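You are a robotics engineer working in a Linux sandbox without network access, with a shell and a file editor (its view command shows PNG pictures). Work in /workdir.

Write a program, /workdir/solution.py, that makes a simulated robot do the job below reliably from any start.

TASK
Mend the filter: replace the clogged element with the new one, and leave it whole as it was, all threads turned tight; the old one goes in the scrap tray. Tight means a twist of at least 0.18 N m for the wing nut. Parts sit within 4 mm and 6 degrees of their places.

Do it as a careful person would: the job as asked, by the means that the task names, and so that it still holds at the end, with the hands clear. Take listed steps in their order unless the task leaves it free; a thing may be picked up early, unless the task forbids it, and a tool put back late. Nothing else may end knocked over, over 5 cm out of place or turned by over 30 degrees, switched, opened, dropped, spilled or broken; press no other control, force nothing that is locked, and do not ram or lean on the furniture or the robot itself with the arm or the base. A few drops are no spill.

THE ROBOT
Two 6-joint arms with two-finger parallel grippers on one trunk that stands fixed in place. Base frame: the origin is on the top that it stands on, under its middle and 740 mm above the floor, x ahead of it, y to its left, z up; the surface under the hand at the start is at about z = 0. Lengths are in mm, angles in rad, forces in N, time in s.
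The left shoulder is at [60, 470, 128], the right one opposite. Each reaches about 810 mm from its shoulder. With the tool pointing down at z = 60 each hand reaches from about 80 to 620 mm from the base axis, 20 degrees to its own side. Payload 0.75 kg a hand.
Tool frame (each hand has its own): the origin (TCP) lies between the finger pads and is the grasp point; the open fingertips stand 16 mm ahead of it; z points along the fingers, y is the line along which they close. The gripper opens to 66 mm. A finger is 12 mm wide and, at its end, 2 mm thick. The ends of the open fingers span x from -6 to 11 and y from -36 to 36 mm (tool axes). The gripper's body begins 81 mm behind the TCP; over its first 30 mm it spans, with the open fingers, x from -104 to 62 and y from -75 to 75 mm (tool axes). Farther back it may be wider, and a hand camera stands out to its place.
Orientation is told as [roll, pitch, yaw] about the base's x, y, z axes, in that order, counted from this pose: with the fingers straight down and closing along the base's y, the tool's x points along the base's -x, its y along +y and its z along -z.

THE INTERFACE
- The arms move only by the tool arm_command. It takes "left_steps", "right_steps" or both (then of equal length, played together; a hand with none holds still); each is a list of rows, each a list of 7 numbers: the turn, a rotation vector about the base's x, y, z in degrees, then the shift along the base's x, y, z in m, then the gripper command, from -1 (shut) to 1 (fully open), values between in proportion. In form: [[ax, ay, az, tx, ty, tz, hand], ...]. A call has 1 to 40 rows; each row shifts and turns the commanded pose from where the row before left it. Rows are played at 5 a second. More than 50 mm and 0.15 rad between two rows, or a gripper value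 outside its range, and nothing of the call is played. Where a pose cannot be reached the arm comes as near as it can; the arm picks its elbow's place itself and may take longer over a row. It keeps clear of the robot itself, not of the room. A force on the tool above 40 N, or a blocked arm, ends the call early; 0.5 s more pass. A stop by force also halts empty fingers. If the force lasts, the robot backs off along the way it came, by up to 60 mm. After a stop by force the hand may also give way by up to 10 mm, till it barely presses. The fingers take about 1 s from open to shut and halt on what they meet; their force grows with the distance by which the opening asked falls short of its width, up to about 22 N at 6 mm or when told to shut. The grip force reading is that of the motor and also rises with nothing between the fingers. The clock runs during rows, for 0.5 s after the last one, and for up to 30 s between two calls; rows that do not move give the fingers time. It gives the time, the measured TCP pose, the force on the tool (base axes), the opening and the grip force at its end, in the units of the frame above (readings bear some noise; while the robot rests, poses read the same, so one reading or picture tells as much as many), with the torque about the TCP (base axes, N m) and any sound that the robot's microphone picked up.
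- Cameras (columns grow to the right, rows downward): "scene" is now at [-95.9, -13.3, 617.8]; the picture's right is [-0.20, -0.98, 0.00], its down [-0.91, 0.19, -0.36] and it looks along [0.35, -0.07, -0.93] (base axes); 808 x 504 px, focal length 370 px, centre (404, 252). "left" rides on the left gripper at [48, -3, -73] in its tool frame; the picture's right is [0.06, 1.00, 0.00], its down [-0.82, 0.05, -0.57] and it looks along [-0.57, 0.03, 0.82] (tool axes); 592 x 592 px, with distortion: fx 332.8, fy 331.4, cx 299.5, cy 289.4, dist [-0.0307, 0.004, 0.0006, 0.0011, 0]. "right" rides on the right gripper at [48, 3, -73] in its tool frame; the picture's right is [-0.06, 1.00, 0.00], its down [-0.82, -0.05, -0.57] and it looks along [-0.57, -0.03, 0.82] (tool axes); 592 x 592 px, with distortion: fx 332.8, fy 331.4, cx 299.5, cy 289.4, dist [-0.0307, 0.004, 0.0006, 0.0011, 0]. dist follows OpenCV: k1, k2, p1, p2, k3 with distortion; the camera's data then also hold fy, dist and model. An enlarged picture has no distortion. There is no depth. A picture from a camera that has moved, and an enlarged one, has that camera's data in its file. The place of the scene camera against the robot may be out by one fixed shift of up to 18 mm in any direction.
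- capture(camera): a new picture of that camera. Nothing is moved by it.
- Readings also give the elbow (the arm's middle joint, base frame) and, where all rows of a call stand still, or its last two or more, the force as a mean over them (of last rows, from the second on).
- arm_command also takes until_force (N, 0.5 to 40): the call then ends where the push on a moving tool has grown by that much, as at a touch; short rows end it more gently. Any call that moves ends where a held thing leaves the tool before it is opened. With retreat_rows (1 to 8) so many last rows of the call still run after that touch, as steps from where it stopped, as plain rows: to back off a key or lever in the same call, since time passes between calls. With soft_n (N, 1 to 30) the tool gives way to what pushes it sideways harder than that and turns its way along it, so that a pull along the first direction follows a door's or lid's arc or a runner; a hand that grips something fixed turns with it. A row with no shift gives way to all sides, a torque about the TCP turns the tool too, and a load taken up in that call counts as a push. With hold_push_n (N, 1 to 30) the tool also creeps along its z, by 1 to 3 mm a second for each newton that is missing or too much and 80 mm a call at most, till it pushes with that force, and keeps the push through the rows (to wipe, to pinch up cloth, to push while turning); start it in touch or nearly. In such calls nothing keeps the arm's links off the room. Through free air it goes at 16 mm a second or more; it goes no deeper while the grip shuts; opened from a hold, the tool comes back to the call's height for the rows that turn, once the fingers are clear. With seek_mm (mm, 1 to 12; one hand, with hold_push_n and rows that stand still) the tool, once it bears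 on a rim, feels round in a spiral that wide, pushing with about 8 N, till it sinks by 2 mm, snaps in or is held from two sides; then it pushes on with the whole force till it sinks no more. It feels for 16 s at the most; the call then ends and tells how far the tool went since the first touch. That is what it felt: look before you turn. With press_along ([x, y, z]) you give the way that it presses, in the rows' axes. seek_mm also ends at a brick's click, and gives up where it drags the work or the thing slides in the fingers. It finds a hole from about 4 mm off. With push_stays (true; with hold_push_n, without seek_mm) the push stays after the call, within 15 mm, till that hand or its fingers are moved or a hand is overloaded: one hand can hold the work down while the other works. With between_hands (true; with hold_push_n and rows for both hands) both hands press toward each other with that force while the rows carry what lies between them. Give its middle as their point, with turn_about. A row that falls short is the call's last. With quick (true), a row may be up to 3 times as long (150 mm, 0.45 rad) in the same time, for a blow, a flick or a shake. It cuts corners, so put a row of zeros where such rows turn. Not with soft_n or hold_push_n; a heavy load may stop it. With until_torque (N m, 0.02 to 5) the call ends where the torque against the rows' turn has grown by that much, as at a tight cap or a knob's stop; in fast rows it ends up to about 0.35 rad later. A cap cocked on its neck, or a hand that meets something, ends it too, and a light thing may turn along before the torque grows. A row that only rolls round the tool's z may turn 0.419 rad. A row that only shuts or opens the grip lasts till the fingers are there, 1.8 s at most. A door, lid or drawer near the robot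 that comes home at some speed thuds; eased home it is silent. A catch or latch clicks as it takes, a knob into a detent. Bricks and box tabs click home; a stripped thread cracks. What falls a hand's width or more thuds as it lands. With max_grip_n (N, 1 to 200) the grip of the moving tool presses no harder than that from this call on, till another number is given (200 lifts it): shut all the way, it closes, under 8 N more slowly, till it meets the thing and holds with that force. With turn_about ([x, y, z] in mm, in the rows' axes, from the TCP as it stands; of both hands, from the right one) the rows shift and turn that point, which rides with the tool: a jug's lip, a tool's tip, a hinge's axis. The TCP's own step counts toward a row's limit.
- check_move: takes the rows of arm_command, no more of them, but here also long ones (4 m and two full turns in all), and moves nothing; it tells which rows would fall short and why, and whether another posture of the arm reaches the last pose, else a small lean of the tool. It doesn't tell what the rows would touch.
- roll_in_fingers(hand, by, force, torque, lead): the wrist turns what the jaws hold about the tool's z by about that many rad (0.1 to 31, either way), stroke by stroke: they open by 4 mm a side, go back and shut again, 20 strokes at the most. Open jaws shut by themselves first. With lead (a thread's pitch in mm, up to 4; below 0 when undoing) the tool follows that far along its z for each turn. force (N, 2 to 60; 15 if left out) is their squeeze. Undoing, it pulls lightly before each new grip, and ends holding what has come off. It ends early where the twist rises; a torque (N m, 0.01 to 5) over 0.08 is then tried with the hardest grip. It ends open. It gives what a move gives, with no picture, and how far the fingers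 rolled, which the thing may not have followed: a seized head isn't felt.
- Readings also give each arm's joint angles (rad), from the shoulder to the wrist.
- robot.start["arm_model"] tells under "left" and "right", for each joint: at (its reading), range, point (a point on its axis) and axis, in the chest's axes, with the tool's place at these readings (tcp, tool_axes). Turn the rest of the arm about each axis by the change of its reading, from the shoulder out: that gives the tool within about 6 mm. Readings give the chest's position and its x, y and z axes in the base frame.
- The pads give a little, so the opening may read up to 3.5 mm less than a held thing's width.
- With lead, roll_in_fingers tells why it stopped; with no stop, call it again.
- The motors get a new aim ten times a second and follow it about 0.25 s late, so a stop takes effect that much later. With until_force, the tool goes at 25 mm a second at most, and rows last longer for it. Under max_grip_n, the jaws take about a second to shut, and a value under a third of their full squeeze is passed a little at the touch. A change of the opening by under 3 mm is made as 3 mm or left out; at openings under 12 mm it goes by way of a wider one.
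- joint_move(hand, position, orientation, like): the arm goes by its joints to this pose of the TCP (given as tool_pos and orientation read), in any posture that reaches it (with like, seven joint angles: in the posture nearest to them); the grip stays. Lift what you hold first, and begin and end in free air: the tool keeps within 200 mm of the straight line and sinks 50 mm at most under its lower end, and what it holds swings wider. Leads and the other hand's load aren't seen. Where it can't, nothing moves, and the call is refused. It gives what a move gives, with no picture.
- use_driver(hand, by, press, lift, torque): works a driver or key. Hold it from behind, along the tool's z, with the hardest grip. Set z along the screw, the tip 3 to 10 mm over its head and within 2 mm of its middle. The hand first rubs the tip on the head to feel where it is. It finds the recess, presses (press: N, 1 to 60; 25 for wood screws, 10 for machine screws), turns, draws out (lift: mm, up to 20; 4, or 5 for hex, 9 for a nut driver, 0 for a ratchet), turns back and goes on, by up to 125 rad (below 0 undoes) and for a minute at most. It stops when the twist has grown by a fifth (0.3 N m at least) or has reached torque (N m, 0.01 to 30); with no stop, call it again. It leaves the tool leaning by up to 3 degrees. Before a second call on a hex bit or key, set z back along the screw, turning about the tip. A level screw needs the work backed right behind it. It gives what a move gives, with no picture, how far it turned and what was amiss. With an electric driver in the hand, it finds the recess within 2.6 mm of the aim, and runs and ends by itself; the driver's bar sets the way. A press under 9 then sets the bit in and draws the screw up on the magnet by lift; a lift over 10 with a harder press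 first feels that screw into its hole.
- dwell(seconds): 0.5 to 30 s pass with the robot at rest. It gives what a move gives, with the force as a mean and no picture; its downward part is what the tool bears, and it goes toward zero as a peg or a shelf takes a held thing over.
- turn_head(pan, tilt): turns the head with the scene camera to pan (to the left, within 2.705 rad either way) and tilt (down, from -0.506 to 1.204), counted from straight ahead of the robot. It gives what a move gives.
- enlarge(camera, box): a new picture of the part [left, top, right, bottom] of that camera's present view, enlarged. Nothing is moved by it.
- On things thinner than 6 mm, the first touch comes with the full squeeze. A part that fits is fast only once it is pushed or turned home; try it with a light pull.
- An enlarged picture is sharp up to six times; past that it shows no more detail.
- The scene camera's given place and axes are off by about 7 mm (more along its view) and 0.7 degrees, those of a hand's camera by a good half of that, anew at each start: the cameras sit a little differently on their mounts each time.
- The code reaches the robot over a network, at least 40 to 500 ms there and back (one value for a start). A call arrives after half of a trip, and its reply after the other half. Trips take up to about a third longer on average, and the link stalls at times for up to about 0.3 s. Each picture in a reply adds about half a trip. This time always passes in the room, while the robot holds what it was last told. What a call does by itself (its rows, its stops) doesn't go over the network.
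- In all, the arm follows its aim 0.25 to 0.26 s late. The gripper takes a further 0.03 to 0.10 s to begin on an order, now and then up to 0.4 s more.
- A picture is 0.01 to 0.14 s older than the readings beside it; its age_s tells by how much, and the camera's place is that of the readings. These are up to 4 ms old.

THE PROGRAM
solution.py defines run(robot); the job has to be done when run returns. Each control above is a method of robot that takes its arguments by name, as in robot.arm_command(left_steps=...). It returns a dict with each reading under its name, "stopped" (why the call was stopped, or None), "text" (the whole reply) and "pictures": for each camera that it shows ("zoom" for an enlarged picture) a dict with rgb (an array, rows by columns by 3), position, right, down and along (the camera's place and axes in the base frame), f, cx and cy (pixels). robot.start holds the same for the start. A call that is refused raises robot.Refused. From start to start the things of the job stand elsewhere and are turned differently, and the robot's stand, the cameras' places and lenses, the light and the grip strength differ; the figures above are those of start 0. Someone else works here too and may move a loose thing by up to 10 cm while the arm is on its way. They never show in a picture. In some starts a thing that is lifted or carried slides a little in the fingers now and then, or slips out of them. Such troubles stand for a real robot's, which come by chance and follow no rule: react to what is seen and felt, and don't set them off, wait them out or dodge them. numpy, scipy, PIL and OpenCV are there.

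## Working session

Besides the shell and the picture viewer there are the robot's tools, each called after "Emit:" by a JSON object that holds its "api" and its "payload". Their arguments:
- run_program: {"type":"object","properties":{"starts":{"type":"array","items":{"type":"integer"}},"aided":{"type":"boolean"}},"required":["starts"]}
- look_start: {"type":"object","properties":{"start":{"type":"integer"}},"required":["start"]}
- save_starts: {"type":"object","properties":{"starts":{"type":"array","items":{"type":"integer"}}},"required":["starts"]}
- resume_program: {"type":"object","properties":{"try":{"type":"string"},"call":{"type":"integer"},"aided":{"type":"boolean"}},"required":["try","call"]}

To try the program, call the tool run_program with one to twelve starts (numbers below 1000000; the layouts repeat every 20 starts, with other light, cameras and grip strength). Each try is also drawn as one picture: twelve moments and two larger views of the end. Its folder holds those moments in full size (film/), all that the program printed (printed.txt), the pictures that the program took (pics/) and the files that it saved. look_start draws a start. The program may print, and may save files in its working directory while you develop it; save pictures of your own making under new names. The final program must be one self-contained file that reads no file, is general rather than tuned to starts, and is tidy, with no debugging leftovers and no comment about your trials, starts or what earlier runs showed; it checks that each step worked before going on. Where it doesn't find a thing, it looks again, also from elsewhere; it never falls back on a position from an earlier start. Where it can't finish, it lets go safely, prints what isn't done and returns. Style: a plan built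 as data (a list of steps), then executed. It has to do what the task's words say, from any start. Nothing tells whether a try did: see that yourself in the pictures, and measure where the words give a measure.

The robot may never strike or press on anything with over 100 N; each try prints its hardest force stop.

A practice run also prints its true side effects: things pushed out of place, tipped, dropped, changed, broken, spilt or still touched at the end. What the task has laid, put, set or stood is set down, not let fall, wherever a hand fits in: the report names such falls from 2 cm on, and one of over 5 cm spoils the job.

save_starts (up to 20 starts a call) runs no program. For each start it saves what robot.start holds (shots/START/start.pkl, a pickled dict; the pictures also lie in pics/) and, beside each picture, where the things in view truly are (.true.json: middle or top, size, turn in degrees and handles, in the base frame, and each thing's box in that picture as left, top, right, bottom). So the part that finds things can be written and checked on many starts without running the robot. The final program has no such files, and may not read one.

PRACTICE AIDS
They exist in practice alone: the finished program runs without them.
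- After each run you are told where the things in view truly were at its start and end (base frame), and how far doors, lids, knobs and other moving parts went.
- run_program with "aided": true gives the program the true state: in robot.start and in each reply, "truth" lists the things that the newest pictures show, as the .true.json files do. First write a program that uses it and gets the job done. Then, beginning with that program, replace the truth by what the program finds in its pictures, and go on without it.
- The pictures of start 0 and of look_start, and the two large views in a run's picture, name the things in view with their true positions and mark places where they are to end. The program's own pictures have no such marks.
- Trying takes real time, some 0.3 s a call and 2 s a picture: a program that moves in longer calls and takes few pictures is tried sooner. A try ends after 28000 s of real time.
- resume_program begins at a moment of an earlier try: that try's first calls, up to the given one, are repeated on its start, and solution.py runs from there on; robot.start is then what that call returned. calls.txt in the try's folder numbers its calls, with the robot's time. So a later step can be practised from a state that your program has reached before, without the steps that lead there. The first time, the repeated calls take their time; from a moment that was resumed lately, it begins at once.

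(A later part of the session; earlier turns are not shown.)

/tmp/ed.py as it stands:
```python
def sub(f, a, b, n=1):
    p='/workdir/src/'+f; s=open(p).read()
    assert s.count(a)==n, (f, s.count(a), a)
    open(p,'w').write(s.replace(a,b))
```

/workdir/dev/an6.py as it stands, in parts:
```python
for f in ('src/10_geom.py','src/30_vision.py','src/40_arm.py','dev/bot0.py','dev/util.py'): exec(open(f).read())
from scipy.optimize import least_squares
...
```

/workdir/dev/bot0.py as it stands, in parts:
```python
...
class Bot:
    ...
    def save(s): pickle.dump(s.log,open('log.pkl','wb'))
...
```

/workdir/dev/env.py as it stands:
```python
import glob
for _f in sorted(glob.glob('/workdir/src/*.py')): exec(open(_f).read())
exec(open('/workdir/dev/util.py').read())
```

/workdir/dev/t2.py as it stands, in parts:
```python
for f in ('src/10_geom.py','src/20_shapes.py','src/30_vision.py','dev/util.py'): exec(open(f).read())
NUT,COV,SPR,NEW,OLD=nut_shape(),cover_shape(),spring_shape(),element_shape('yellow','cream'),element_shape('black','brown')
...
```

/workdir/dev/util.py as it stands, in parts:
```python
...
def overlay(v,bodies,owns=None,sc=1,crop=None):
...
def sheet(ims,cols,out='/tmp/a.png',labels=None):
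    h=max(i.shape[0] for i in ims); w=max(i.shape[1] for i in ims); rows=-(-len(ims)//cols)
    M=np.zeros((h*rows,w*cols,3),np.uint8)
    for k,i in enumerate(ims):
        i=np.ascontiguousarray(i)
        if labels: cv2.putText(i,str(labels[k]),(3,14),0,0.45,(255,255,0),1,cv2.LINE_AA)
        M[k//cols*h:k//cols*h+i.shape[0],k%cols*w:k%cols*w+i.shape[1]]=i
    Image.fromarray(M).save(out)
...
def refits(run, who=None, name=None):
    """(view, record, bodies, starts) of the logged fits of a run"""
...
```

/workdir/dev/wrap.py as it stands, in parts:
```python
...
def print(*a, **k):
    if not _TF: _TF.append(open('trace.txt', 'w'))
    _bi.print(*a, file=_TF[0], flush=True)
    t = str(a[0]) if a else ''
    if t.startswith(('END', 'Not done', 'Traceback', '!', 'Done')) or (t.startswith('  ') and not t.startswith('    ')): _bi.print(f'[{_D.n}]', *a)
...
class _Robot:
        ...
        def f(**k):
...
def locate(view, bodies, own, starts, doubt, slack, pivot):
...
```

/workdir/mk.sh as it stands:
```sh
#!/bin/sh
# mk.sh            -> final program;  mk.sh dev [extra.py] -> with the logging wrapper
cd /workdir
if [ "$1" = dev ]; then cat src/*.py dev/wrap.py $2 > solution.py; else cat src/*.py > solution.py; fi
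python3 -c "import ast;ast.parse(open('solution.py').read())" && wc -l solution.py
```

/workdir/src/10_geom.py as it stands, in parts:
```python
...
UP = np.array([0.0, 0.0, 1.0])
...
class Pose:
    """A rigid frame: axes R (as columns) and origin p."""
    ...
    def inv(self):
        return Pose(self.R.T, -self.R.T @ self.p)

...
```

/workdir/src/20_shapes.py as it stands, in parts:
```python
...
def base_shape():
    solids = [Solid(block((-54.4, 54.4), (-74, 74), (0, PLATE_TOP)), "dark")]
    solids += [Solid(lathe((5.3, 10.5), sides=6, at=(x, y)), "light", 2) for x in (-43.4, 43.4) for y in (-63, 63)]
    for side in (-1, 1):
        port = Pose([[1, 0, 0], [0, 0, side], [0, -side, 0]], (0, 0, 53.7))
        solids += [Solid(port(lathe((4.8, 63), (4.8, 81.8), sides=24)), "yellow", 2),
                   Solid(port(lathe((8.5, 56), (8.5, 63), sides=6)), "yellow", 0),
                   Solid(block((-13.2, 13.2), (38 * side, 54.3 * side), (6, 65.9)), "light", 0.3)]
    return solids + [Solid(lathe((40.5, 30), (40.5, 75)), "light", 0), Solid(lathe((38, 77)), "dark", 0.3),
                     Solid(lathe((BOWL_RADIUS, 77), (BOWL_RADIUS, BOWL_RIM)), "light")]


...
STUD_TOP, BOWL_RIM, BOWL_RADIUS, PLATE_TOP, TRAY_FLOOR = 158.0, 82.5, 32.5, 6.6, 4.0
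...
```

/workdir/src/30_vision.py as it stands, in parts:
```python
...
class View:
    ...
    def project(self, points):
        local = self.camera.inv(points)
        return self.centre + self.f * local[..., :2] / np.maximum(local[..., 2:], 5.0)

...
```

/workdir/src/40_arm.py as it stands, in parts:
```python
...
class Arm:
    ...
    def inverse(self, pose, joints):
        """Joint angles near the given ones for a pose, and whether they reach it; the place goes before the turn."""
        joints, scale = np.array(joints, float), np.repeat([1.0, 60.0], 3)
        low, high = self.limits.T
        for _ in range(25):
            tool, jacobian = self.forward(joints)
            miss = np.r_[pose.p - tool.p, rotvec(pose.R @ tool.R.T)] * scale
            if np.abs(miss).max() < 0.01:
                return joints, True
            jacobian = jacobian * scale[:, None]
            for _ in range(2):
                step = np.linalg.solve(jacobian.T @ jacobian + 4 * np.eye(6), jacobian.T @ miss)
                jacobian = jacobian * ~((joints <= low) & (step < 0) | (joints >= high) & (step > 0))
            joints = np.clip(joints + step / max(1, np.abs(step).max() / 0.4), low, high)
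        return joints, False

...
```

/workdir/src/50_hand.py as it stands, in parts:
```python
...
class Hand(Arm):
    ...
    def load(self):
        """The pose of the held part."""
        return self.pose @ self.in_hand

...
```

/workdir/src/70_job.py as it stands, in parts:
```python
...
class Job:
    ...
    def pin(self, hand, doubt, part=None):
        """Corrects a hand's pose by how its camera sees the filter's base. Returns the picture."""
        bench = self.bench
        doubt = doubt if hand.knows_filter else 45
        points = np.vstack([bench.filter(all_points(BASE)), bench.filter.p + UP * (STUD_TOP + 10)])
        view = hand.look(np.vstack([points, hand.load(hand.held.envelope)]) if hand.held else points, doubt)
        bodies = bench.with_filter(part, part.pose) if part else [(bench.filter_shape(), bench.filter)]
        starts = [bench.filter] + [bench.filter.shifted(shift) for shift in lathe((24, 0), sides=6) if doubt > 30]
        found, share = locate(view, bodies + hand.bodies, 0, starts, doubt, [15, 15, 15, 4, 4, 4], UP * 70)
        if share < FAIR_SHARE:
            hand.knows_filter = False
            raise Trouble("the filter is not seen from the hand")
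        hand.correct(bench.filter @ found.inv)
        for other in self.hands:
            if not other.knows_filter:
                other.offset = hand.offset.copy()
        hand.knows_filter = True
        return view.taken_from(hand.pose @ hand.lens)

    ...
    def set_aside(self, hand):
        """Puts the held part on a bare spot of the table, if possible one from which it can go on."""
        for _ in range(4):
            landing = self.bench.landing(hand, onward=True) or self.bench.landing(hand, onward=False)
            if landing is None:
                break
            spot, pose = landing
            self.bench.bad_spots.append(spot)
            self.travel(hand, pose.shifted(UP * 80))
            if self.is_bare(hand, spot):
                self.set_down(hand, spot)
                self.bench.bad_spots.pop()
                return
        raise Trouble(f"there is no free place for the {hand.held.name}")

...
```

```bash
cd /workdir && python3 - <<'E'
exec(open('/tmp/ed.py').read())
sub('40_arm.py', '''            jacobian = jacobian * scale[:, None]
            for _ in range(2):
                step = np.linalg.solve(jacobian.T @ jacobian + 4 * np.eye(6), jacobian.T @ miss)
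''', '''            jacobian, damping = jacobian * scale[:, None], (4 + 30 * np.linalg.norm(miss)) * np.eye(6)
            for _ in range(2):
                step = np.linalg.solve(jacobian.T @ jacobian + damping, jacobian.T @ miss)
''')
sub('20_shapes.py', '''(BOWL_RADIUS, BOWL_RIM)), "light")]''', '''(BOWL_RADIUS, BOWL_RIM)), "light", 0.1)]''')
sub('70_job.py', '''        found, share = locate(view, bodies + hand.bodies, 0, starts, doubt, [15, 15, 15, 4, 4, 4], UP * 70)
''', '''        found, share = locate(view, bodies + hand.bodies, 0, starts, doubt, [15, 15, 15, doubt / 9, doubt / 9, 4], UP * 70)
''')
sub('70_job.py', '''            if landing is None:
                break
''', '''            if landing is None:
                self.bench.bad_spots.clear()
                break
''')
E
cat > /tmp/k7.py <<'E'
exec(open('/workdir/dev/env.py').read())
import sys
def setw(B,seal,rim):
    for s in B[0][0]:
        r=np.hypot(*s.points[:,:2].T)
        if s.colour=='dark' and abs(r.max()-38)<0.1: s.weight=seal
        if s.colour=='light' and abs(r.max()-32.5)<0.1: s.weight=rim
N=0;SH=[]
for d in sorted(glob.glob('/workdir/runs/02[67]_start*'))[int(sys.argv[1])::2]:
    run=os.path.basename(d)
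    F=pickle.load(open(d+'/fits.pkl','rb'))
    nm={f['n']:(F[i+1]['who'],F[i+1]['name']) for i,f in enumerate(F[:-1]) if f['who']=='pin'}
    for v,r,B,st in refits(run,['pin']):
        if r['n'] not in nm or nm[r['n']]==('sight','wing nut') and r['doubt']==6 and r['n']%4: continue
        setw(B,0.3,0.1); s=r['doubt']/9
        p,sh=locate(v,B,0,st,r['doubt'],[15,15,15,s,s,4],UP*70)
        o=Pose(*r['pose']); dv=p(UP*150)-o(UP*150); N+=1; SH.append((sh,r['share']))
        if np.linalg.norm(dv)>1.0 or sh<r['share']-0.05:
            print(run[:3],run[9:],r['n'],nm[r['n']],r['doubt'],'%.2f -> %.2f'%(r['share'],sh),'diff',dv.round(1),'old move',(o(UP*150)-st[0](UP*150)).round(1),'new move',(p(UP*150)-st[0](UP*150)).round(1),flush=True)
print(N,np.percentile(SH,[0,1,10,50],axis=0).T)
E
python3 /tmp/k7.py 0 > /tmp/o0 & python3 /tmp/k7.py 1 > /tmp/o1; wait; cat /tmp/o0 /tmp/o1
```

```text
026 56 385 ('see_load', 'cover') 12 0.84 -> 0.93 diff [ 0.1  4.5 -1.2] old move [-0.1 -4.6  1.8] new move [ 0.  -0.1  0.6]
026 67 333 ('see_load', 'cover') 12 0.79 -> 0.90 diff [-0.2 -4.7 -1.6] old move [0.2 5.  1.5] new move [-0.   0.3 -0.1]
027 56 221 ('sight', 'clogged element') 10 0.72 -> 0.89 diff [-1.7  2.9 -0.3] old move [-1.6 -4.7  0.3] new move [-3.3 -1.9 -0. ]
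027 56 226 ('sight', 'clogged element') 6 0.69 -> 0.87 diff [-2.3  3.2 -0.5] old move [-0.4 -0.1 -0.7] new move [-2.8  3.1 -1.1]
027 66 262 ('sight', 'new element') 8 0.74 -> 0.91 diff [-1.1 -2.9 -0.4] old move [ 0.9  2.7 -1. ] new move [-0.3 -0.2 -1.4]
027 76 206 ('sight', 'clogged element') 10 0.71 -> 0.91 diff [-1.5  2.5 -0.3] old move [-1.3 -4.5 -0.2] new move [-2.8 -2.  -0.5]
027 76 211 ('sight', 'clogged element') 6 0.70 -> 0.93 diff [-2.1  2.8 -0.5] old move [-0.3 -0.1 -0.4] new move [-2.4  2.7 -0.9]
027 78 215 ('sight', 'clogged element') 45 0.74 -> 0.85 diff [-0.6  1.8 -0.5] old move [ 7.5  3.8 -3. ] new move [ 6.9  5.6 -3.4]
027 78 217 ('sight', 'clogged element') 10 0.72 -> 0.92 diff [-0.7  1.8 -0.8] old move [ 0.1  1.  -2.2] new move [-0.7  2.8 -2.9]
027 78 222 ('sight', 'clogged element') 6 0.76 -> 0.89 diff [-0.7  8.4 -0.5] old move [-0.3 -7.  -1.1] new move [-1.   1.4 -1.5]
027 80 223 ('sight', 'clogged element') 45 0.82 -> 0.88 diff [-0.8  2.7 -0.7] old move [ 5.2  1.9 -5.8] new move [ 4.4  4.6 -6.6]
027 80 225 ('sight', 'clogged element') 10 0.70 -> 0.90 diff [-0.8  2.  -0.9] old move [ 1.6  3.1 -3.3] new move [ 0.8  5.1 -4.2]
027 80 230 ('sight', 'clogged element') 6 0.69 -> 0.87 diff [-1.1  6.1 -0.9] old move [ 0.7 -4.2 -0.9] new move [-0.3  1.9 -1.8]
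471 [[0.14 0.79 0.85 0.92]
 [0.14 0.7  0.84 0.91]]
026 63 149 ('sight', 'cover') 45 0.66 -> 0.79 diff [ 0.4 -4.8 -1.8] old move [15.4  6.  -2.4] new move [15.7  1.2 -4.2]
026 68 133 ('sight', 'cover') 30 0.81 -> 0.96 diff [ 0.5 -4.5 -0.2] old move [-0.6  5.3  1.5] new move [-0.1  0.7  1.3]
026 72 341 ('see_load', 'cover') 12 0.84 -> 0.94 diff [ 0.2  5.2 -1.9] old move [ 0.1 -5.2  2.3] new move [ 0.3 -0.   0.5]
027 75 206 ('sight', 'clogged element') 10 0.73 -> 0.94 diff [-1.7  2.4 -0.5] old move [-0.2 -2.8 -0.7] new move [-1.9 -0.4 -1.2]
027 75 212 ('sight', 'clogged element') 6 0.69 -> 0.93 diff [-2.3  3.  -0.4] old move [ 0.1  0.1 -0.5] new move [-2.2  3.  -0.9]
529 [[0.13 0.78 0.85 0.93]
 [0.13 0.73 0.84 0.92]]
```

```bash
cd /workdir && sed 's/02\[346\]/027/' /tmp/s1.py > /tmp/s1b.py && python3 /tmp/s1b.py; (time python3 dev/plan.py) 2>&1 | tail -28 | cut -c1-220; sh mk.sh dev
```

```text
411
nut 327 dz pct [-1.87 -1.35 -0.2   0.1   0.4   1.55  1.74]
 coef 1,drad,Fz,Frad [ 0.09 -0.14 -0.03 -0.05] sd 0.4803049965120667 res 0.43613502176940044
 coef 1,Fz,Frad [ 0.06 -0.04 -0.04] res 0.44299984935916764
other 84 dz pct [-0.56 -0.5   0.    0.2   0.4   0.94  1.26]
 coef 1,drad,Fz,Frad [ 0.08  0.06 -0.09 -0.02] sd 0.266995970142926 res 0.23652081383292747
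 coef 1,Fz,Frad [ 0.09 -0.09 -0.02] res 0.23872147787232123
0 [ 150. -100.] |win r0c1>(0,-140)t0 |cov r0c0>(180,-280)t0 |spr r0c0>(-40,-240)t0 |clo l21 |new r0 |spr r0 |cov r0 |win r0 6.1s
1 [150.   0.] |win l0c5>(-20,120)t0 |cov r0c1>(-20,-140)t0 |spr r0c9>(220,-140)t0 |clo l0 |new r0 |spr r0 |cov r0 |win l0 2.4s
2 [250. 100.] |win l0c0>(100,100)t0 |cov l0c0>(80,220)t0 |spr l0c11>(240,240)t0 |clo l0 |new r0c0>(120,-20)t0 l0 |spr l0 |cov l0 |win l0 2.4s
3 [150.   0.] |win l0c5>(-20,120)t0 |cov r0c1>(-20,-140)t0 |spr r0c3>(240,-140)t0 |clo l0 |new r0 |spr r0 |cov r0 |win l0 2.2s
4 [250.   0.] |win l0c0>(100,80)t0 |cov r0c0>(220,-200)t0 |spr l0c11>(240,140)t0 |clo l0 |new r0 |spr l0 |cov r0 |win r0 2.2s
5 [250.   0.] |win l0c0>(100,80)t0 |cov r0c0>(200,-220)t0 |spr l0c11>(240,140)t0 |clo l0 |new r0 |spr l0 |cov r0 |win r0 2.2s
6 [250.  50.] |win l0c0>(100,80)t0 |cov l0c0>(60,200)t0 |spr l0c10>(180,180)t0 |clo l0 |new r14 |spr l0 |cov l0 |win l0 3.2s
7 [200.   0.] |win r0c0>(200,-180)t0 |cov r0c1>(40,-120)t0 |spr r0c9>(140,-140)t0 |clo l0 |new r0 |spr r0 |cov r0 |win r0 2.1s
8 [300. 100.] |win l0c1>(160,100)t0 |cov l0c0>(120,240)t0 |spr l0c12>(300,240)t0 |clo l0 |new l7 |spr l0 |cov l0 |win l0 1.7s
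9 [250.   0.] |win r0c0>(100,-80)t0 |cov l0c0>(100,80)t0 |spr l0c11>(240,140)t0 |clo l0 |new r0 |spr l0 |cov l0 |win l0 2.2s
10 [250. -50.] |win r0c0>(100,-80)t0 |cov r0c0>(140,-240)t0 |spr r0c7>(140,-140)t0 |clo l14 |new r0 |spr r0 |cov r0 |win r0 4.5s
11 [200.   0.] |win l0c1>(40,120)t0 |cov l0c0>(380,220)t0 |spr l0c11>(200,140)t0 |clo l0 |new r0 |spr l0 |cov l0 |win l0 2.1s
12 [200.   0.] |win r0c0>(200,-180)t0 |cov l0c1>(20,140)t0 |spr r0c5>(120,-140)t0 |clo l0 |new r0 |spr r0 |cov l0 |win r0 2.1s
13 [ 300. -100.] |win r0c0>(280,-280)t0 |cov r0c0>(140,-40)t0 |spr r0c3>(180,-280)t0 |clo l28 |new r0 |spr r0 |cov r0 |win r0 4.0s
14 [350. -50.] |win r0c0>(200,-100)t0 |cov r0c0>(400,-240)t0 |spr r0c2>(160,-200)t0 |clo l21 |new r0 |spr r0 |cov r0 |win r0 3.8s
15 [300. -50.] |win r0c0>(140,-80)t0 |cov r0c0>(140,-220)t0 |spr r0c2>(340,-260)t0 |clo l21 |new r0 |spr r0 |cov r0 |win r0 5.4s
16 [350. -50.] |win r0c0>(200,-60)t0 |cov r0c0>(340,-240)t0 |spr r0c8>(240,-120)t0 |clo l21 |new r0 |spr r0 |cov r0 |win r0 3.7s
17 [200.   0.] |win r0c3>(220,-160)t0 |cov r0c1>(-20,-140)t0 |spr r0c0>(140,-240)t0 |clo l0 |new r0 |spr r0 |cov r0 |win r0 2.1s
18 [250. -50.] |win r0c0>(100,-80)t0 |cov r0c0>(140,-240)t0 |spr r0c7>(140,-140)t0 |clo l14 |new r0 |spr r0 |cov r0 |win r0 4.0s
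19 [200.   0.] |win l0c1>(40,120)t0 |cov l0c0>(380,200)t0 |spr l0c11>(200,140)t0 |clo l0 |new r0 |spr l0 |cov l0 |win l0 2.0s

real	1m1.049s
user	0m58.219s
sys	0m0.292s
1931 solution.py
```

Emit:
{"api": "run_program", "payload": {"starts": [78,76,80,85,87,88,89,90,91,92,93,94], "aided": true}}

```text
start 78: the program ran to its end; ended at 817 s after 534 calls; force stops 0; side effects: none; picture: runs/028_start78/film.png
truly, at the start (base frame, mm): new element middle [271.0, -183.0, 33.0], turned 34.0 degrees; filter cover middle [250.0, -50.0, 110.0], turned -90.0 degrees; wing nut middle [250.0, -50.0, 156.0], turned -90.0 degrees; scrap tray top [250.0, 220.0, 4.0], turned -90.0 degrees; diesel filter leaflet middle [479.0, -20.0, 133.0], turned -91.0 degrees; scrap tray middle [250.0, 220.0, 15.0], turned -90.0 degrees
truly, at the end (base frame, mm): new element middle [251.0, -50.0, 73.0], turned -27.0 degrees; filter cover middle [250.0, -50.0, 110.0], turned -89.0 degrees; wing nut middle [250.0, -50.0, 156.0], turned -128.0 degrees; clogged element middle [251.0, 217.0, 37.0], turned -60.0 degrees; scrap tray top [250.0, 220.0, 4.0], turned -90.0 degrees; scrap tray middle [250.0, 220.0, 15.0], turned -90.0 degrees; spray can middle [560.0, 510.0, 100.0], turned -90.0 degrees
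[529] ! twist_home True M 0.52 friction 0.11
[534] Done: the filter is mended.
[534] END calls 534 sim 816.6 real 827 cpu 33

start 76: the program ran to its end; ended at 791 s after 557 calls; force stops 0; side effects: none; picture: runs/028_start76/film.png
truly, at the start (base frame, mm): new element middle [190.0, -188.0, 33.0], turned -71.0 degrees; filter cover middle [350.0, -50.0, 110.0], turned -90.0 degrees; wing nut middle [350.0, -50.0, 156.0], turned -90.0 degrees; scrap tray top [350.0, 220.0, 4.0], turned -90.0 degrees; scrap tray middle [350.0, 220.0, 15.0], turned -90.0 degrees; diesel filter leaflet middle [563.0, -16.0, 133.0], turned -89.0 degrees
truly, at the end (base frame, mm): new element middle [352.0, -49.0, 73.0], turned -72.0 degrees; filter cover middle [350.0, -49.0, 110.0], turned -93.0 degrees; wing nut middle [350.0, -50.0, 156.0], turned -8.0 degrees; clogged element middle [356.0, 218.0, 37.0], turned -72.0 degrees; scrap tray top [350.0, 220.0, 4.0], turned -90.0 degrees; scrap tray middle [350.0, 220.0, 15.0], turned -90.0 degrees
[286]   the spring is not where it was
[342]   the cover has slipped out of the fingers
[552] ! twist_home True M 0.5 friction 0.09
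[557] Done: the filter is mended.
[557] END calls 557 sim 791.2 real 832 cpu 37

start 80: the program ran to its end; ended at 785 s after 524 calls; force stops 0; side effects: none; picture: runs/028_start80/film.png
truly, at the start (base frame, mm): new element middle [42.0, -318.0, 33.0], turned 135.0 degrees; filter cover middle [150.0, -100.0, 110.0], turned -90.0 degrees; wing nut middle [150.0, -100.0, 156.0], turned -90.0 degrees; scrap tray top [150.0, 170.0, 4.0], turned -90.0 degrees; spray can middle [460.0, 460.0, 100.0], turned -90.0 degrees; fuel filter box middle [470.0, -555.0, 45.0], turned -93.0 degrees; fuel filter box middle [460.0, -650.0, 45.0], turned -85.0 degrees; diesel filter leaflet middle [363.0, -208.0, 133.0], turned -81.0 degrees
truly, at the end (base frame, mm): filter cover middle [150.0, -100.0, 110.0], turned -91.0 degrees; wing nut middle [150.0, -100.0, 156.0], turned -133.0 degrees; clogged element middle [151.0, 164.0, 37.0], turned -92.0 degrees; spray can middle [460.0, 460.0, 100.0], turned -90.0 degrees; diesel filter leaflet middle [363.0, -208.0, 133.0], turned -81.0 degrees; fuel filter box middle [470.0, -555.0, 45.0], turned -93.0 degrees; scrap tray middle [150.0, 170.0, 15.0], turned -90.0 degrees; fuel filter box middle [460.0, -650.0, 45.0], turned -85.0 degrees
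[519] ! twist_home True M 0.51 friction 0.10
[524] Done: the filter is mended.
[524] END calls 524 sim 784.6 real 815 cpu 36

start 85: the program ran to its end; ended at 757 s after 521 calls; force stops 0; side effects: none; picture: runs/028_start85/film.png
truly, at the start (base frame, mm): new element middle [166.0, -89.0, 33.0], turned -88.0 degrees; filter cover middle [250.0, 0.0, 110.0], turned -90.0 degrees; wing nut middle [250.0, 0.0, 156.0], turned -90.0 degrees; scrap tray top [250.0, 270.0, 4.0], turned -90.0 degrees; scrap tray middle [250.0, 270.0, 15.0], turned -90.0 degrees; diesel filter leaflet middle [415.0, -36.0, 133.0], turned -88.0 degrees; fuel filter box middle [570.0, -455.0, 45.0], turned -93.0 degrees; fuel filter box middle [560.0, -550.0, 45.0], turned -85.0 degrees
truly, at the end (base frame, mm): filter cover middle [250.0, 0.0, 110.0], turned -76.0 degrees; wing nut middle [250.0, 0.0, 156.0], turned 58.0 degrees; clogged element middle [250.0, 268.0, 37.0], turned -61.0 degrees; scrap tray top [250.0, 270.0, 4.0], turned -90.0 degrees; scrap tray middle [250.0, 270.0, 15.0], turned -90.0 degrees
[516] ! twist_home True M 0.67 friction 0.11
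[521] Done: the filter is mended.
[521] END calls 521 sim 756.9 real 785 cpu 31

start 87: the program ran to its end; ended at 811 s after 514 calls; force stops 0; side effects: none; picture: runs/028_start87/film.png
truly, at the start (base frame, mm): new element middle [81.0, -256.0, 33.0], turned 36.0 degrees; filter cover middle [200.0, 0.0, 110.0], turned -90.0 degrees; wing nut middle [200.0, 0.0, 156.0], turned -90.0 degrees; scrap tray top [200.0, 270.0, 4.0], turned -90.0 degrees; diesel filter leaflet middle [390.0, -93.0, 133.0], turned -79.0 degrees; scrap tray middle [200.0, 270.0, 15.0], turned -90.0 degrees
truly, at the end (base frame, mm): filter cover middle [200.0, 0.0, 110.0], turned -92.0 degrees; wing nut middle [200.0, 0.0, 156.0], turned 62.0 degrees; clogged element middle [201.0, 269.0, 37.0], turned -74.0 degrees; scrap tray top [200.0, 270.0, 4.0], turned -90.0 degrees; scrap tray middle [200.0, 270.0, 15.0], turned -90.0 degrees; spray can middle [510.0, 560.0, 100.0], turned -90.0 degrees; fuel filter box middle [520.0, -455.0, 45.0], turned -93.0 degrees
[509] ! twist_home True M 0.54 friction 0.11
[514] Done: the filter is mended.
[514] END calls 514 sim 811.2 real 839 cpu 32

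start 88: the program ran to its end; ended at 765 s after 500 calls; force stops 0; side effects: none; picture: runs/028_start88/film.png
truly, at the start (base frame, mm): new element middle [324.0, -44.0, 33.0], turned 72.0 degrees; filter cover middle [300.0, 100.0, 110.0], turned -90.0 degrees; wing nut middle [300.0, 100.0, 156.0], turned -90.0 degrees; scrap tray top [300.0, 370.0, 4.0], turned -90.0 degrees; scrap tray middle [300.0, 370.0, 15.0], turned -90.0 degrees; fuel filter box middle [610.0, -450.0, 45.0], turned -85.0 degrees; diesel filter leaflet middle [536.0, 14.0, 133.0], turned -98.0 degrees; fuel filter box middle [620.0, -355.0, 45.0], turned -93.0 degrees
truly, at the end (base frame, mm): filter cover middle [300.0, 99.0, 110.0], turned -89.0 degrees; wing nut middle [300.0, 100.0, 156.0], turned -72.0 degrees; clogged element middle [298.0, 368.0, 37.0], turned -46.0 degrees; scrap tray top [300.0, 370.0, 4.0], turned -90.0 degrees; scrap tray middle [300.0, 370.0, 15.0], turned -90.0 degrees
[221]   the new element is not where it was
[495] ! twist_home True M 0.5 friction 0.12
[500] Done: the filter is mended.
[500] END calls 500 sim 764.5 real 811 cpu 31

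start 89: the program ran to its end; ended at 904 s after 537 calls; force stops 0; side effects: none; picture: runs/028_start89/film.png
truly, at the start (base frame, mm): new element middle [343.0, -67.0, 33.0], turned 56.0 degrees; filter cover middle [250.0, 0.0, 110.0], turned -90.0 degrees; wing nut middle [250.0, 0.0, 156.0], turned -90.0 degrees; scrap tray top [250.0, 270.0, 4.0], turned -90.0 degrees; scrap tray middle [250.0, 270.0, 15.0], turned -90.0 degrees; diesel filter leaflet middle [500.0, -21.0, 133.0], turned -89.0 degrees; fuel filter box middle [570.0, -455.0, 45.0], turned -93.0 degrees; fuel filter box middle [560.0, -550.0, 45.0], turned -85.0 degrees
truly, at the end (base frame, mm): new element middle [252.0, 0.0, 73.0], turned 116.0 degrees; filter cover middle [250.0, 0.0, 110.0], turned -89.0 degrees; wing nut middle [250.0, 0.0, 156.0], turned 61.0 degrees; clogged element middle [249.0, 270.0, 37.0], turned -61.0 degrees; scrap tray top [250.0, 270.0, 4.0], turned -90.0 degrees; scrap tray middle [250.0, 270.0, 15.0], turned -90.0 degrees
[532] ! twist_home True M 0.57 friction 0.10
[537] Done: the filter is mended.
[537] END calls 537 sim 903.8 real 920 cpu 33

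start 90: the program ran to its end; ended at 734 s after 493 calls; force stops 0; side effects: none; picture: runs/028_start90/film.png
truly, at the start (base frame, mm): new element middle [274.0, -215.0, 33.0], turned 24.0 degrees; filter cover middle [250.0, -50.0, 110.0], turned -90.0 degrees; wing nut middle [250.0, -50.0, 156.0], turned -90.0 degrees; scrap tray top [250.0, 220.0, 4.0], turned -90.0 degrees; diesel filter leaflet middle [464.0, 16.0, 133.0], turned -86.0 degrees; scrap tray middle [250.0, 220.0, 15.0], turned -90.0 degrees
truly, at the end (base frame, mm): new element middle [250.0, -50.0, 73.0], turned 41.0 degrees; filter cover middle [251.0, -50.0, 110.0], turned -75.0 degrees; wing nut middle [250.0, -50.0, 156.0], turned 48.0 degrees; clogged element middle [253.0, 218.0, 37.0], turned -74.0 degrees; scrap tray top [250.0, 220.0, 4.0], turned -90.0 degrees; scrap tray middle [250.0, 220.0, 15.0], turned -90.0 degrees; spray can middle [560.0, 510.0, 100.0], turned -90.0 degrees
[488] ! twist_home True M 0.5 friction 0.11
[493] Done: the filter is mended.
[493] END calls 493 sim 734.2 real 764 cpu 32

start 91: the program ran to its end; ended at 899 s after 525 calls; force stops 0; side effects: none; picture: runs/028_start91/film.png
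truly, at the start (base frame, mm): new element middle [105.0, -238.0, 33.0], turned 90.0 degrees; filter cover middle [200.0, 0.0, 110.0], turned -90.0 degrees; wing nut middle [200.0, 0.0, 156.0], turned -90.0 degrees; scrap tray top [200.0, 270.0, 4.0], turned -90.0 degrees; diesel filter leaflet middle [454.0, -115.0, 133.0], turned -92.0 degrees; scrap tray middle [200.0, 270.0, 15.0], turned -90.0 degrees
truly, at the end (base frame, mm): filter cover middle [199.0, 0.0, 110.0], turned -86.0 degrees; wing nut middle [200.0, 0.0, 156.0], turned 88.0 degrees; clogged element middle [204.0, 270.0, 37.0], turned -76.0 degrees; scrap tray top [200.0, 270.0, 4.0], turned -90.0 degrees; scrap tray middle [200.0, 270.0, 15.0], turned -90.0 degrees; spray can middle [510.0, 560.0, 100.0], turned -90.0 degrees; fuel filter box middle [520.0, -455.0, 45.0], turned -93.0 degrees
[520] ! twist_home True M 0.59 friction 0.12
[525] Done: the filter is mended.
[525] END calls 525 sim 899.2 real 869 cpu 31

start 92: the program ran to its end; ended at 879 s after 538 calls; force stops 0; side effects: none; picture: runs/028_start92/film.png
truly, at the start (base frame, mm): new element middle [46.0, -91.0, 33.0], turned -7.0 degrees; filter cover middle [200.0, 0.0, 110.0], turned -90.0 degrees; wing nut middle [200.0, 0.0, 156.0], turned -90.0 degrees; scrap tray top [200.0, 270.0, 4.0], turned -90.0 degrees; scrap tray middle [200.0, 270.0, 15.0], turned -90.0 degrees; fuel filter box middle [520.0, -455.0, 45.0], turned -93.0 degrees; fuel filter box middle [510.0, -550.0, 45.0], turned -85.0 degrees; spray can middle [510.0, 560.0, 100.0], turned -90.0 degrees; diesel filter leaflet middle [429.0, -109.0, 133.0], turned -81.0 degrees
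truly, at the end (base frame, mm): filter cover middle [201.0, 0.0, 110.0], turned -89.0 degrees; wing nut middle [200.0, 0.0, 156.0], turned -136.0 degrees; clogged element middle [199.0, 271.0, 37.0], turned -74.0 degrees; scrap tray top [200.0, 270.0, 4.0], turned -90.0 degrees; scrap tray middle [200.0, 270.0, 15.0], turned -90.0 degrees; spray can middle [510.0, 560.0, 100.0], turned -90.0 degrees; fuel filter box middle [520.0, -455.0, 45.0], turned -93.0 degrees
[533] ! twist_home True M 0.49 friction 0.11
[538] Done: the filter is mended.
[538] END calls 538 sim 879.2 real 857 cpu 33

start 93: the program ran to its end; ended at 850 s after 544 calls; force stops 0; side effects: none; picture: runs/028_start93/film.png
truly, at the start (base frame, mm): new element middle [160.0, -169.0, 33.0], turned -84.0 degrees; filter cover middle [300.0, -100.0, 110.0], turned -90.0 degrees; wing nut middle [300.0, -100.0, 156.0], turned -90.0 degrees; scrap tray top [300.0, 170.0, 4.0], turned -90.0 degrees; scrap tray middle [300.0, 170.0, 15.0], turned -90.0 degrees; diesel filter leaflet middle [524.0, -84.0, 133.0], turned -101.0 degrees
truly, at the end (base frame, mm): new element middle [299.0, -99.0, 73.0], turned -87.0 degrees; filter cover middle [301.0, -100.0, 110.0], turned -75.0 degrees; wing nut middle [300.0, -100.0, 156.0], turned 46.0 degrees; clogged element middle [304.0, 167.0, 37.0], turned -45.0 degrees; scrap tray top [300.0, 170.0, 4.0], turned -90.0 degrees; scrap tray middle [300.0, 170.0, 15.0], turned -90.0 degrees
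[539] ! twist_home True M 0.56 friction 0.10
[544] Done: the filter is mended.
[544] END calls 544 sim 850.1 real 862 cpu 36

start 94: the program ran to its end; ended at 837 s after 564 calls; force stops 0; side effects: none; picture: runs/028_start94/film.png
truly, at the start (base frame, mm): new element middle [266.0, -226.0, 33.0], turned 0.0 degrees; filter cover middle [350.0, -50.0, 110.0], turned -90.0 degrees; wing nut middle [350.0, -50.0, 156.0], turned -90.0 degrees; scrap tray top [350.0, 220.0, 4.0], turned -90.0 degrees; scrap tray middle [350.0, 220.0, 15.0], turned -90.0 degrees; diesel filter leaflet middle [593.0, 45.0, 133.0], turned -87.0 degrees
truly, at the end (base frame, mm): new element middle [351.0, -51.0, 73.0], turned 13.0 degrees; filter cover middle [350.0, -50.0, 110.0], turned -90.0 degrees; wing nut middle [350.0, -50.0, 156.0], turned 48.0 degrees; clogged element middle [356.0, 217.0, 37.0], turned -75.0 degrees; scrap tray top [350.0, 220.0, 4.0], turned -90.0 degrees; scrap tray middle [350.0, 220.0, 15.0], turned -90.0 degrees
[559] ! twist_home True M 0.52 friction 0.11
[564] Done: the filter is mended.
[564] END calls 564 sim 836.5 real 848 cpu 34
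```

```bash
cd /workdir && ls runs/028_start85/dbg | grep -n . | sed -n '1,12p'; grep -n "sight cover" runs/028_start85/trace.txt | cut -c1-150 | head; cat > /tmp/k8.py <<'E'
exec(open('/workdir/dev/env.py').read())
ims=[]
for run in ('028_start85','028_start93'):
    got=[(v,r,B) for v,r,B,st in refits(run,['sight'],'cover')]
    seen=set()
    for v,r,B in got:
        if r['n'] in seen or r['doubt'] not in (3,30,12): continue
        seen.add(r['n'])
        P=Pose(*r['pose']); c=v.project(P(UP*34)); s=v.f/v.camera.inv(P(UP*34))[2]
        a=overlay(v,B,[],sc=1,crop=[c[0]-60*s,c[1]-60*s,c[0]+60*s,c[1]+60*s])
        ims.append(cv2.resize(a,(380,380),interpolation=cv2.INTER_AREA))
sheet(ims[:12],4,'/tmp/a.png')
E
python3 /tmp/k8.py
```

```text
1:0002_001_find_lens.jpg
2:0004_002_find_lens.jpg
3:0007_003_search_table.jpg
4:0010_004_search_table.jpg
5:0012_005_search_table.jpg
6:0014_006_search_table.jpg
7:0014_007_search_table.jpg
8:0016_008_pin.jpg
9:0016_009_sight.jpg
10:0018_010_pin.jpg
11:0018_011_sight.jpg
12:0025_012_pin.jpg
150:    [161] 220s sight cover share 0.73 moved [-0.4 -0.3  0. ] at [222.8  12.6  76.1] tilt [-0.5 -0.2] yaw 0 TRUE[161] [250.0, 0.0] z[76.0, 144.0] y
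153:    [163] 222s sight cover share 0.66 moved [ 0.  -0.6  0.4] at [223.1  12.3  76.4] tilt [-0.3 -0.4] yaw 3 TRUE[163] [250.0, 0.0] z[76.0, 144.0] y
157:    [167] 226s sight cover share 0.63 moved [-0.2 -0.6  0.1] at [222.8  12.3  76.5] tilt [-0.3 -0.3] yaw 4 TRUE[167] [250.0, 0.0] z[76.0, 144.0] y
171:    [180] 247s sight cover share 0.84 moved [ 1.  -0.4  0.4] at [81.  80.9  0.4] tilt [-0.8 -0.5] yaw 4 TRUE[180] [108.0, 68.0] z[0.0, 68.0] yaw-9
288:    [320] 452s sight cover share 0.87 moved [-0.2  0.3  2.5] at [80.1 80.6  2.5] tilt [-0.5  0. ] yaw 6 TRUE[320] [108.0, 68.0] z[0.0, 68.0] yaw-9
290:    [323] 455s sight cover share 0.76 moved [ 0.4  0.3 -0.2] at [80.2 80.9 -0.2] tilt [-0.6  0. ] yaw 8 TRUE[323] [108.0, 68.0] z[0.0, 68.0] yaw-9
293:    [327] 459s sight cover share 0.68 moved [ 0.7 -0.1 -0.6] at [80.7 80.7 -0.6] tilt [-0.9  0.1] yaw 9 TRUE[327] [108.0, 68.0] z[0.0, 68.0] yaw-9
332:    [369] 503s sight cover share 0.70 moved [ 0.1 -0.6  0.4] at [223.2  12.4  76.4] tilt [-0.3 -0.4] yaw -1 TRUE[369] [250.0, 0.0] z[76.0, 144.0] 
```

View /tmp/a.png

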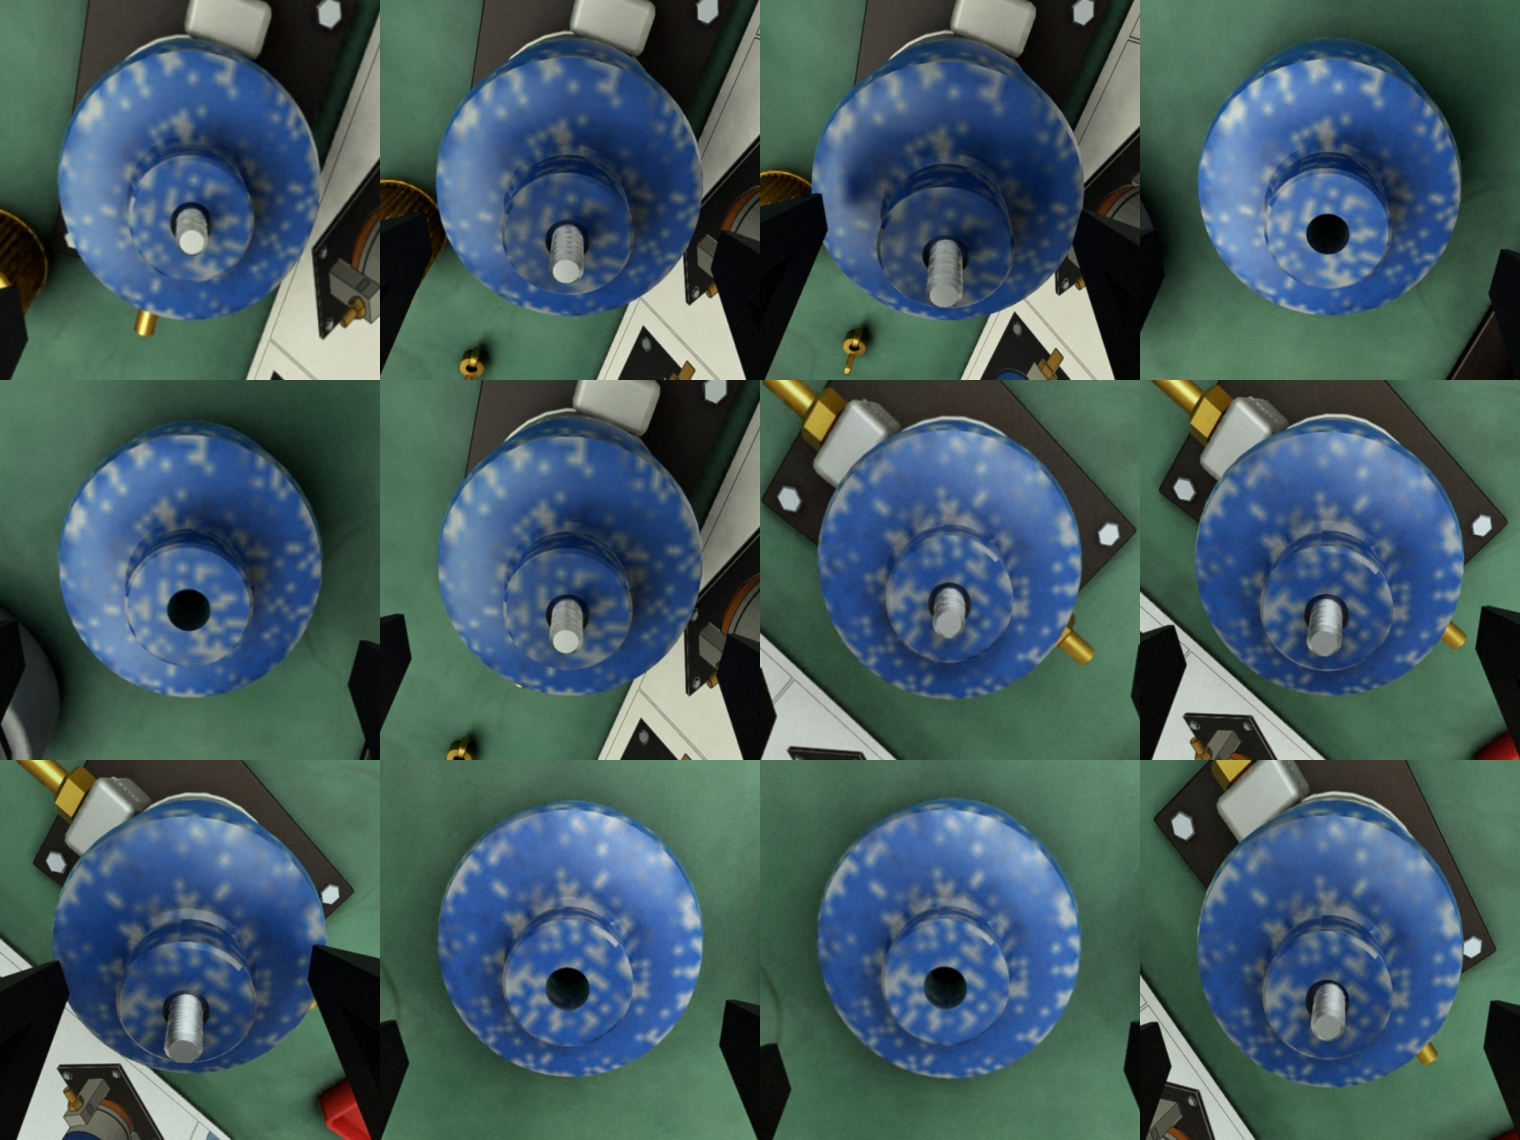

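```bash
cd /workdir && python3 - <<'E'
import pickle,glob,os
from PIL import Image
F=sorted(glob.glob('runs/028_start85/pics/*.png'))[:14]
print(F)
E
```

```text
['runs/028_start85/pics/000_left.png', 'runs/028_start85/pics/000_right.png', 'runs/028_start85/pics/000_scene.png', 'runs/028_start85/pics/002_zoom.png', 'runs/028_start85/pics/004_zoom.png', 'runs/028_start85/pics/006_scene.png', 'runs/028_start85/pics/007_zoom.png', 'runs/028_start85/pics/008_scene.png', 'runs/028_start85/pics/009_scene.png', 'runs/028_start85/pics/010_zoom.png', 'runs/028_start85/pics/011_scene.png', 'runs/028_start85/pics/012_zoom.png', 'runs/028_start85/pics/013_scene.png', 'runs/028_start85/pics/014_zoom.png']
```

```bash
cd /workdir && python3 - <<'E'
from PIL import Image
a=Image.open('runs/028_start85/pics/010_zoom.png'); print(a.size)
a.resize((a.width*2,a.height*2),Image.LANCZOS).save('/tmp/a.png')
E
```

```text
(808, 504)
```

View /tmp/a.png

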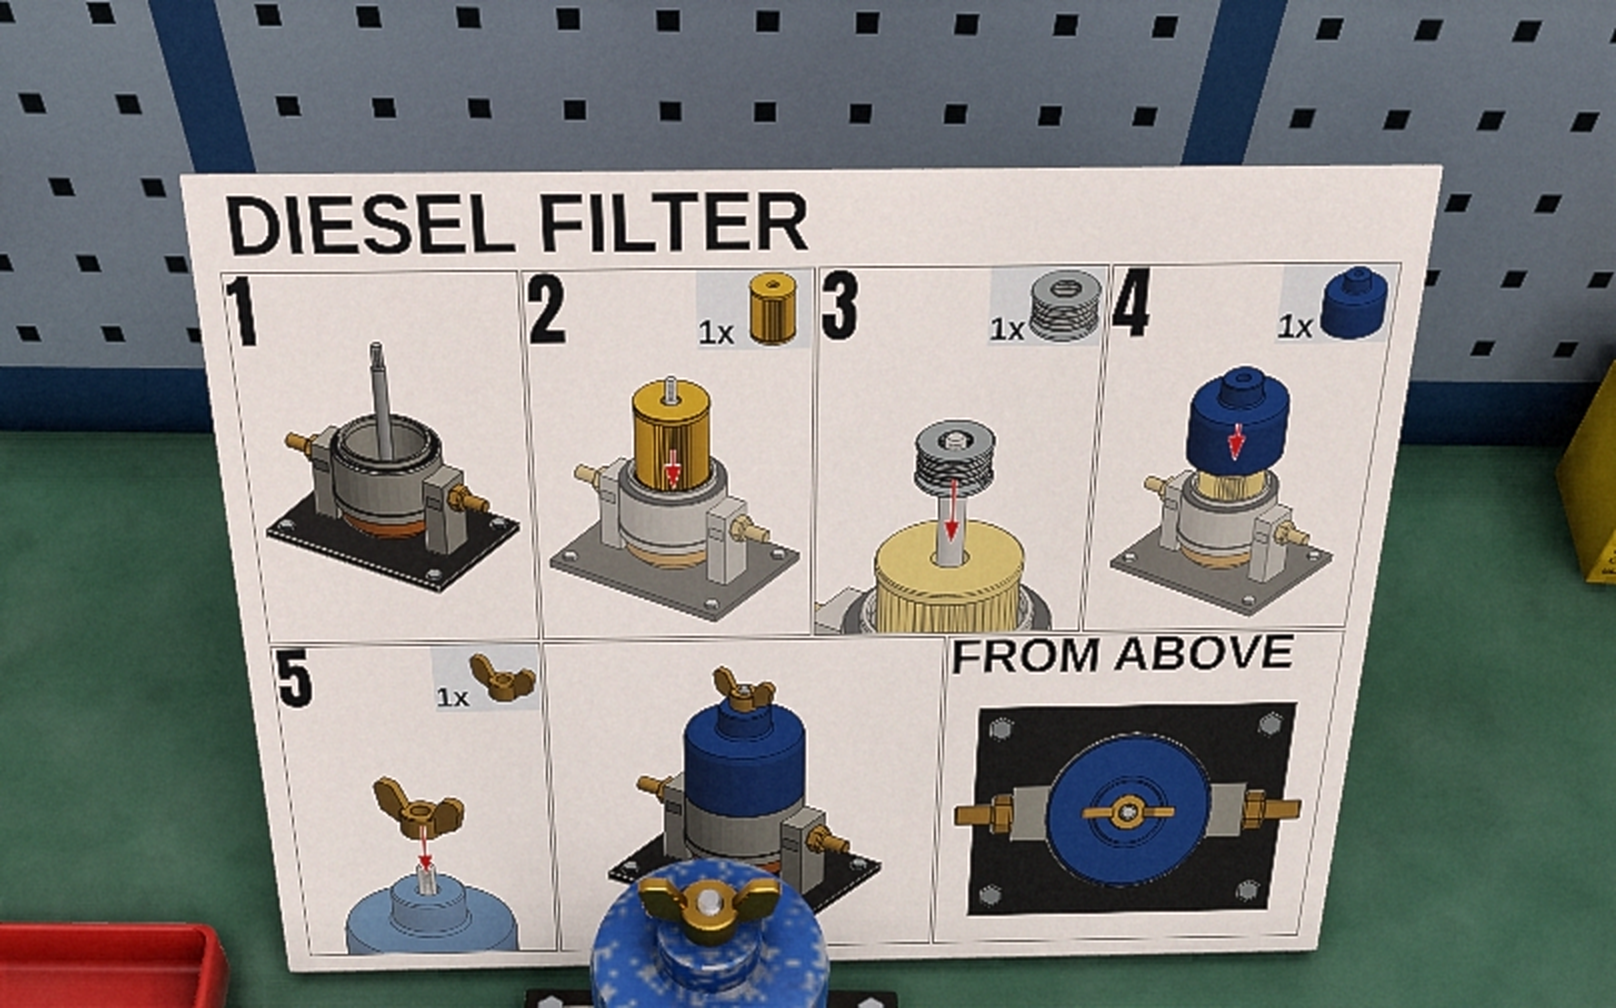

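```bash
cd /workdir && cp -r src /tmp/src_bak9 && sh mk.sh dev dev/x_drop.py
```

```text
1952 solution.py
```

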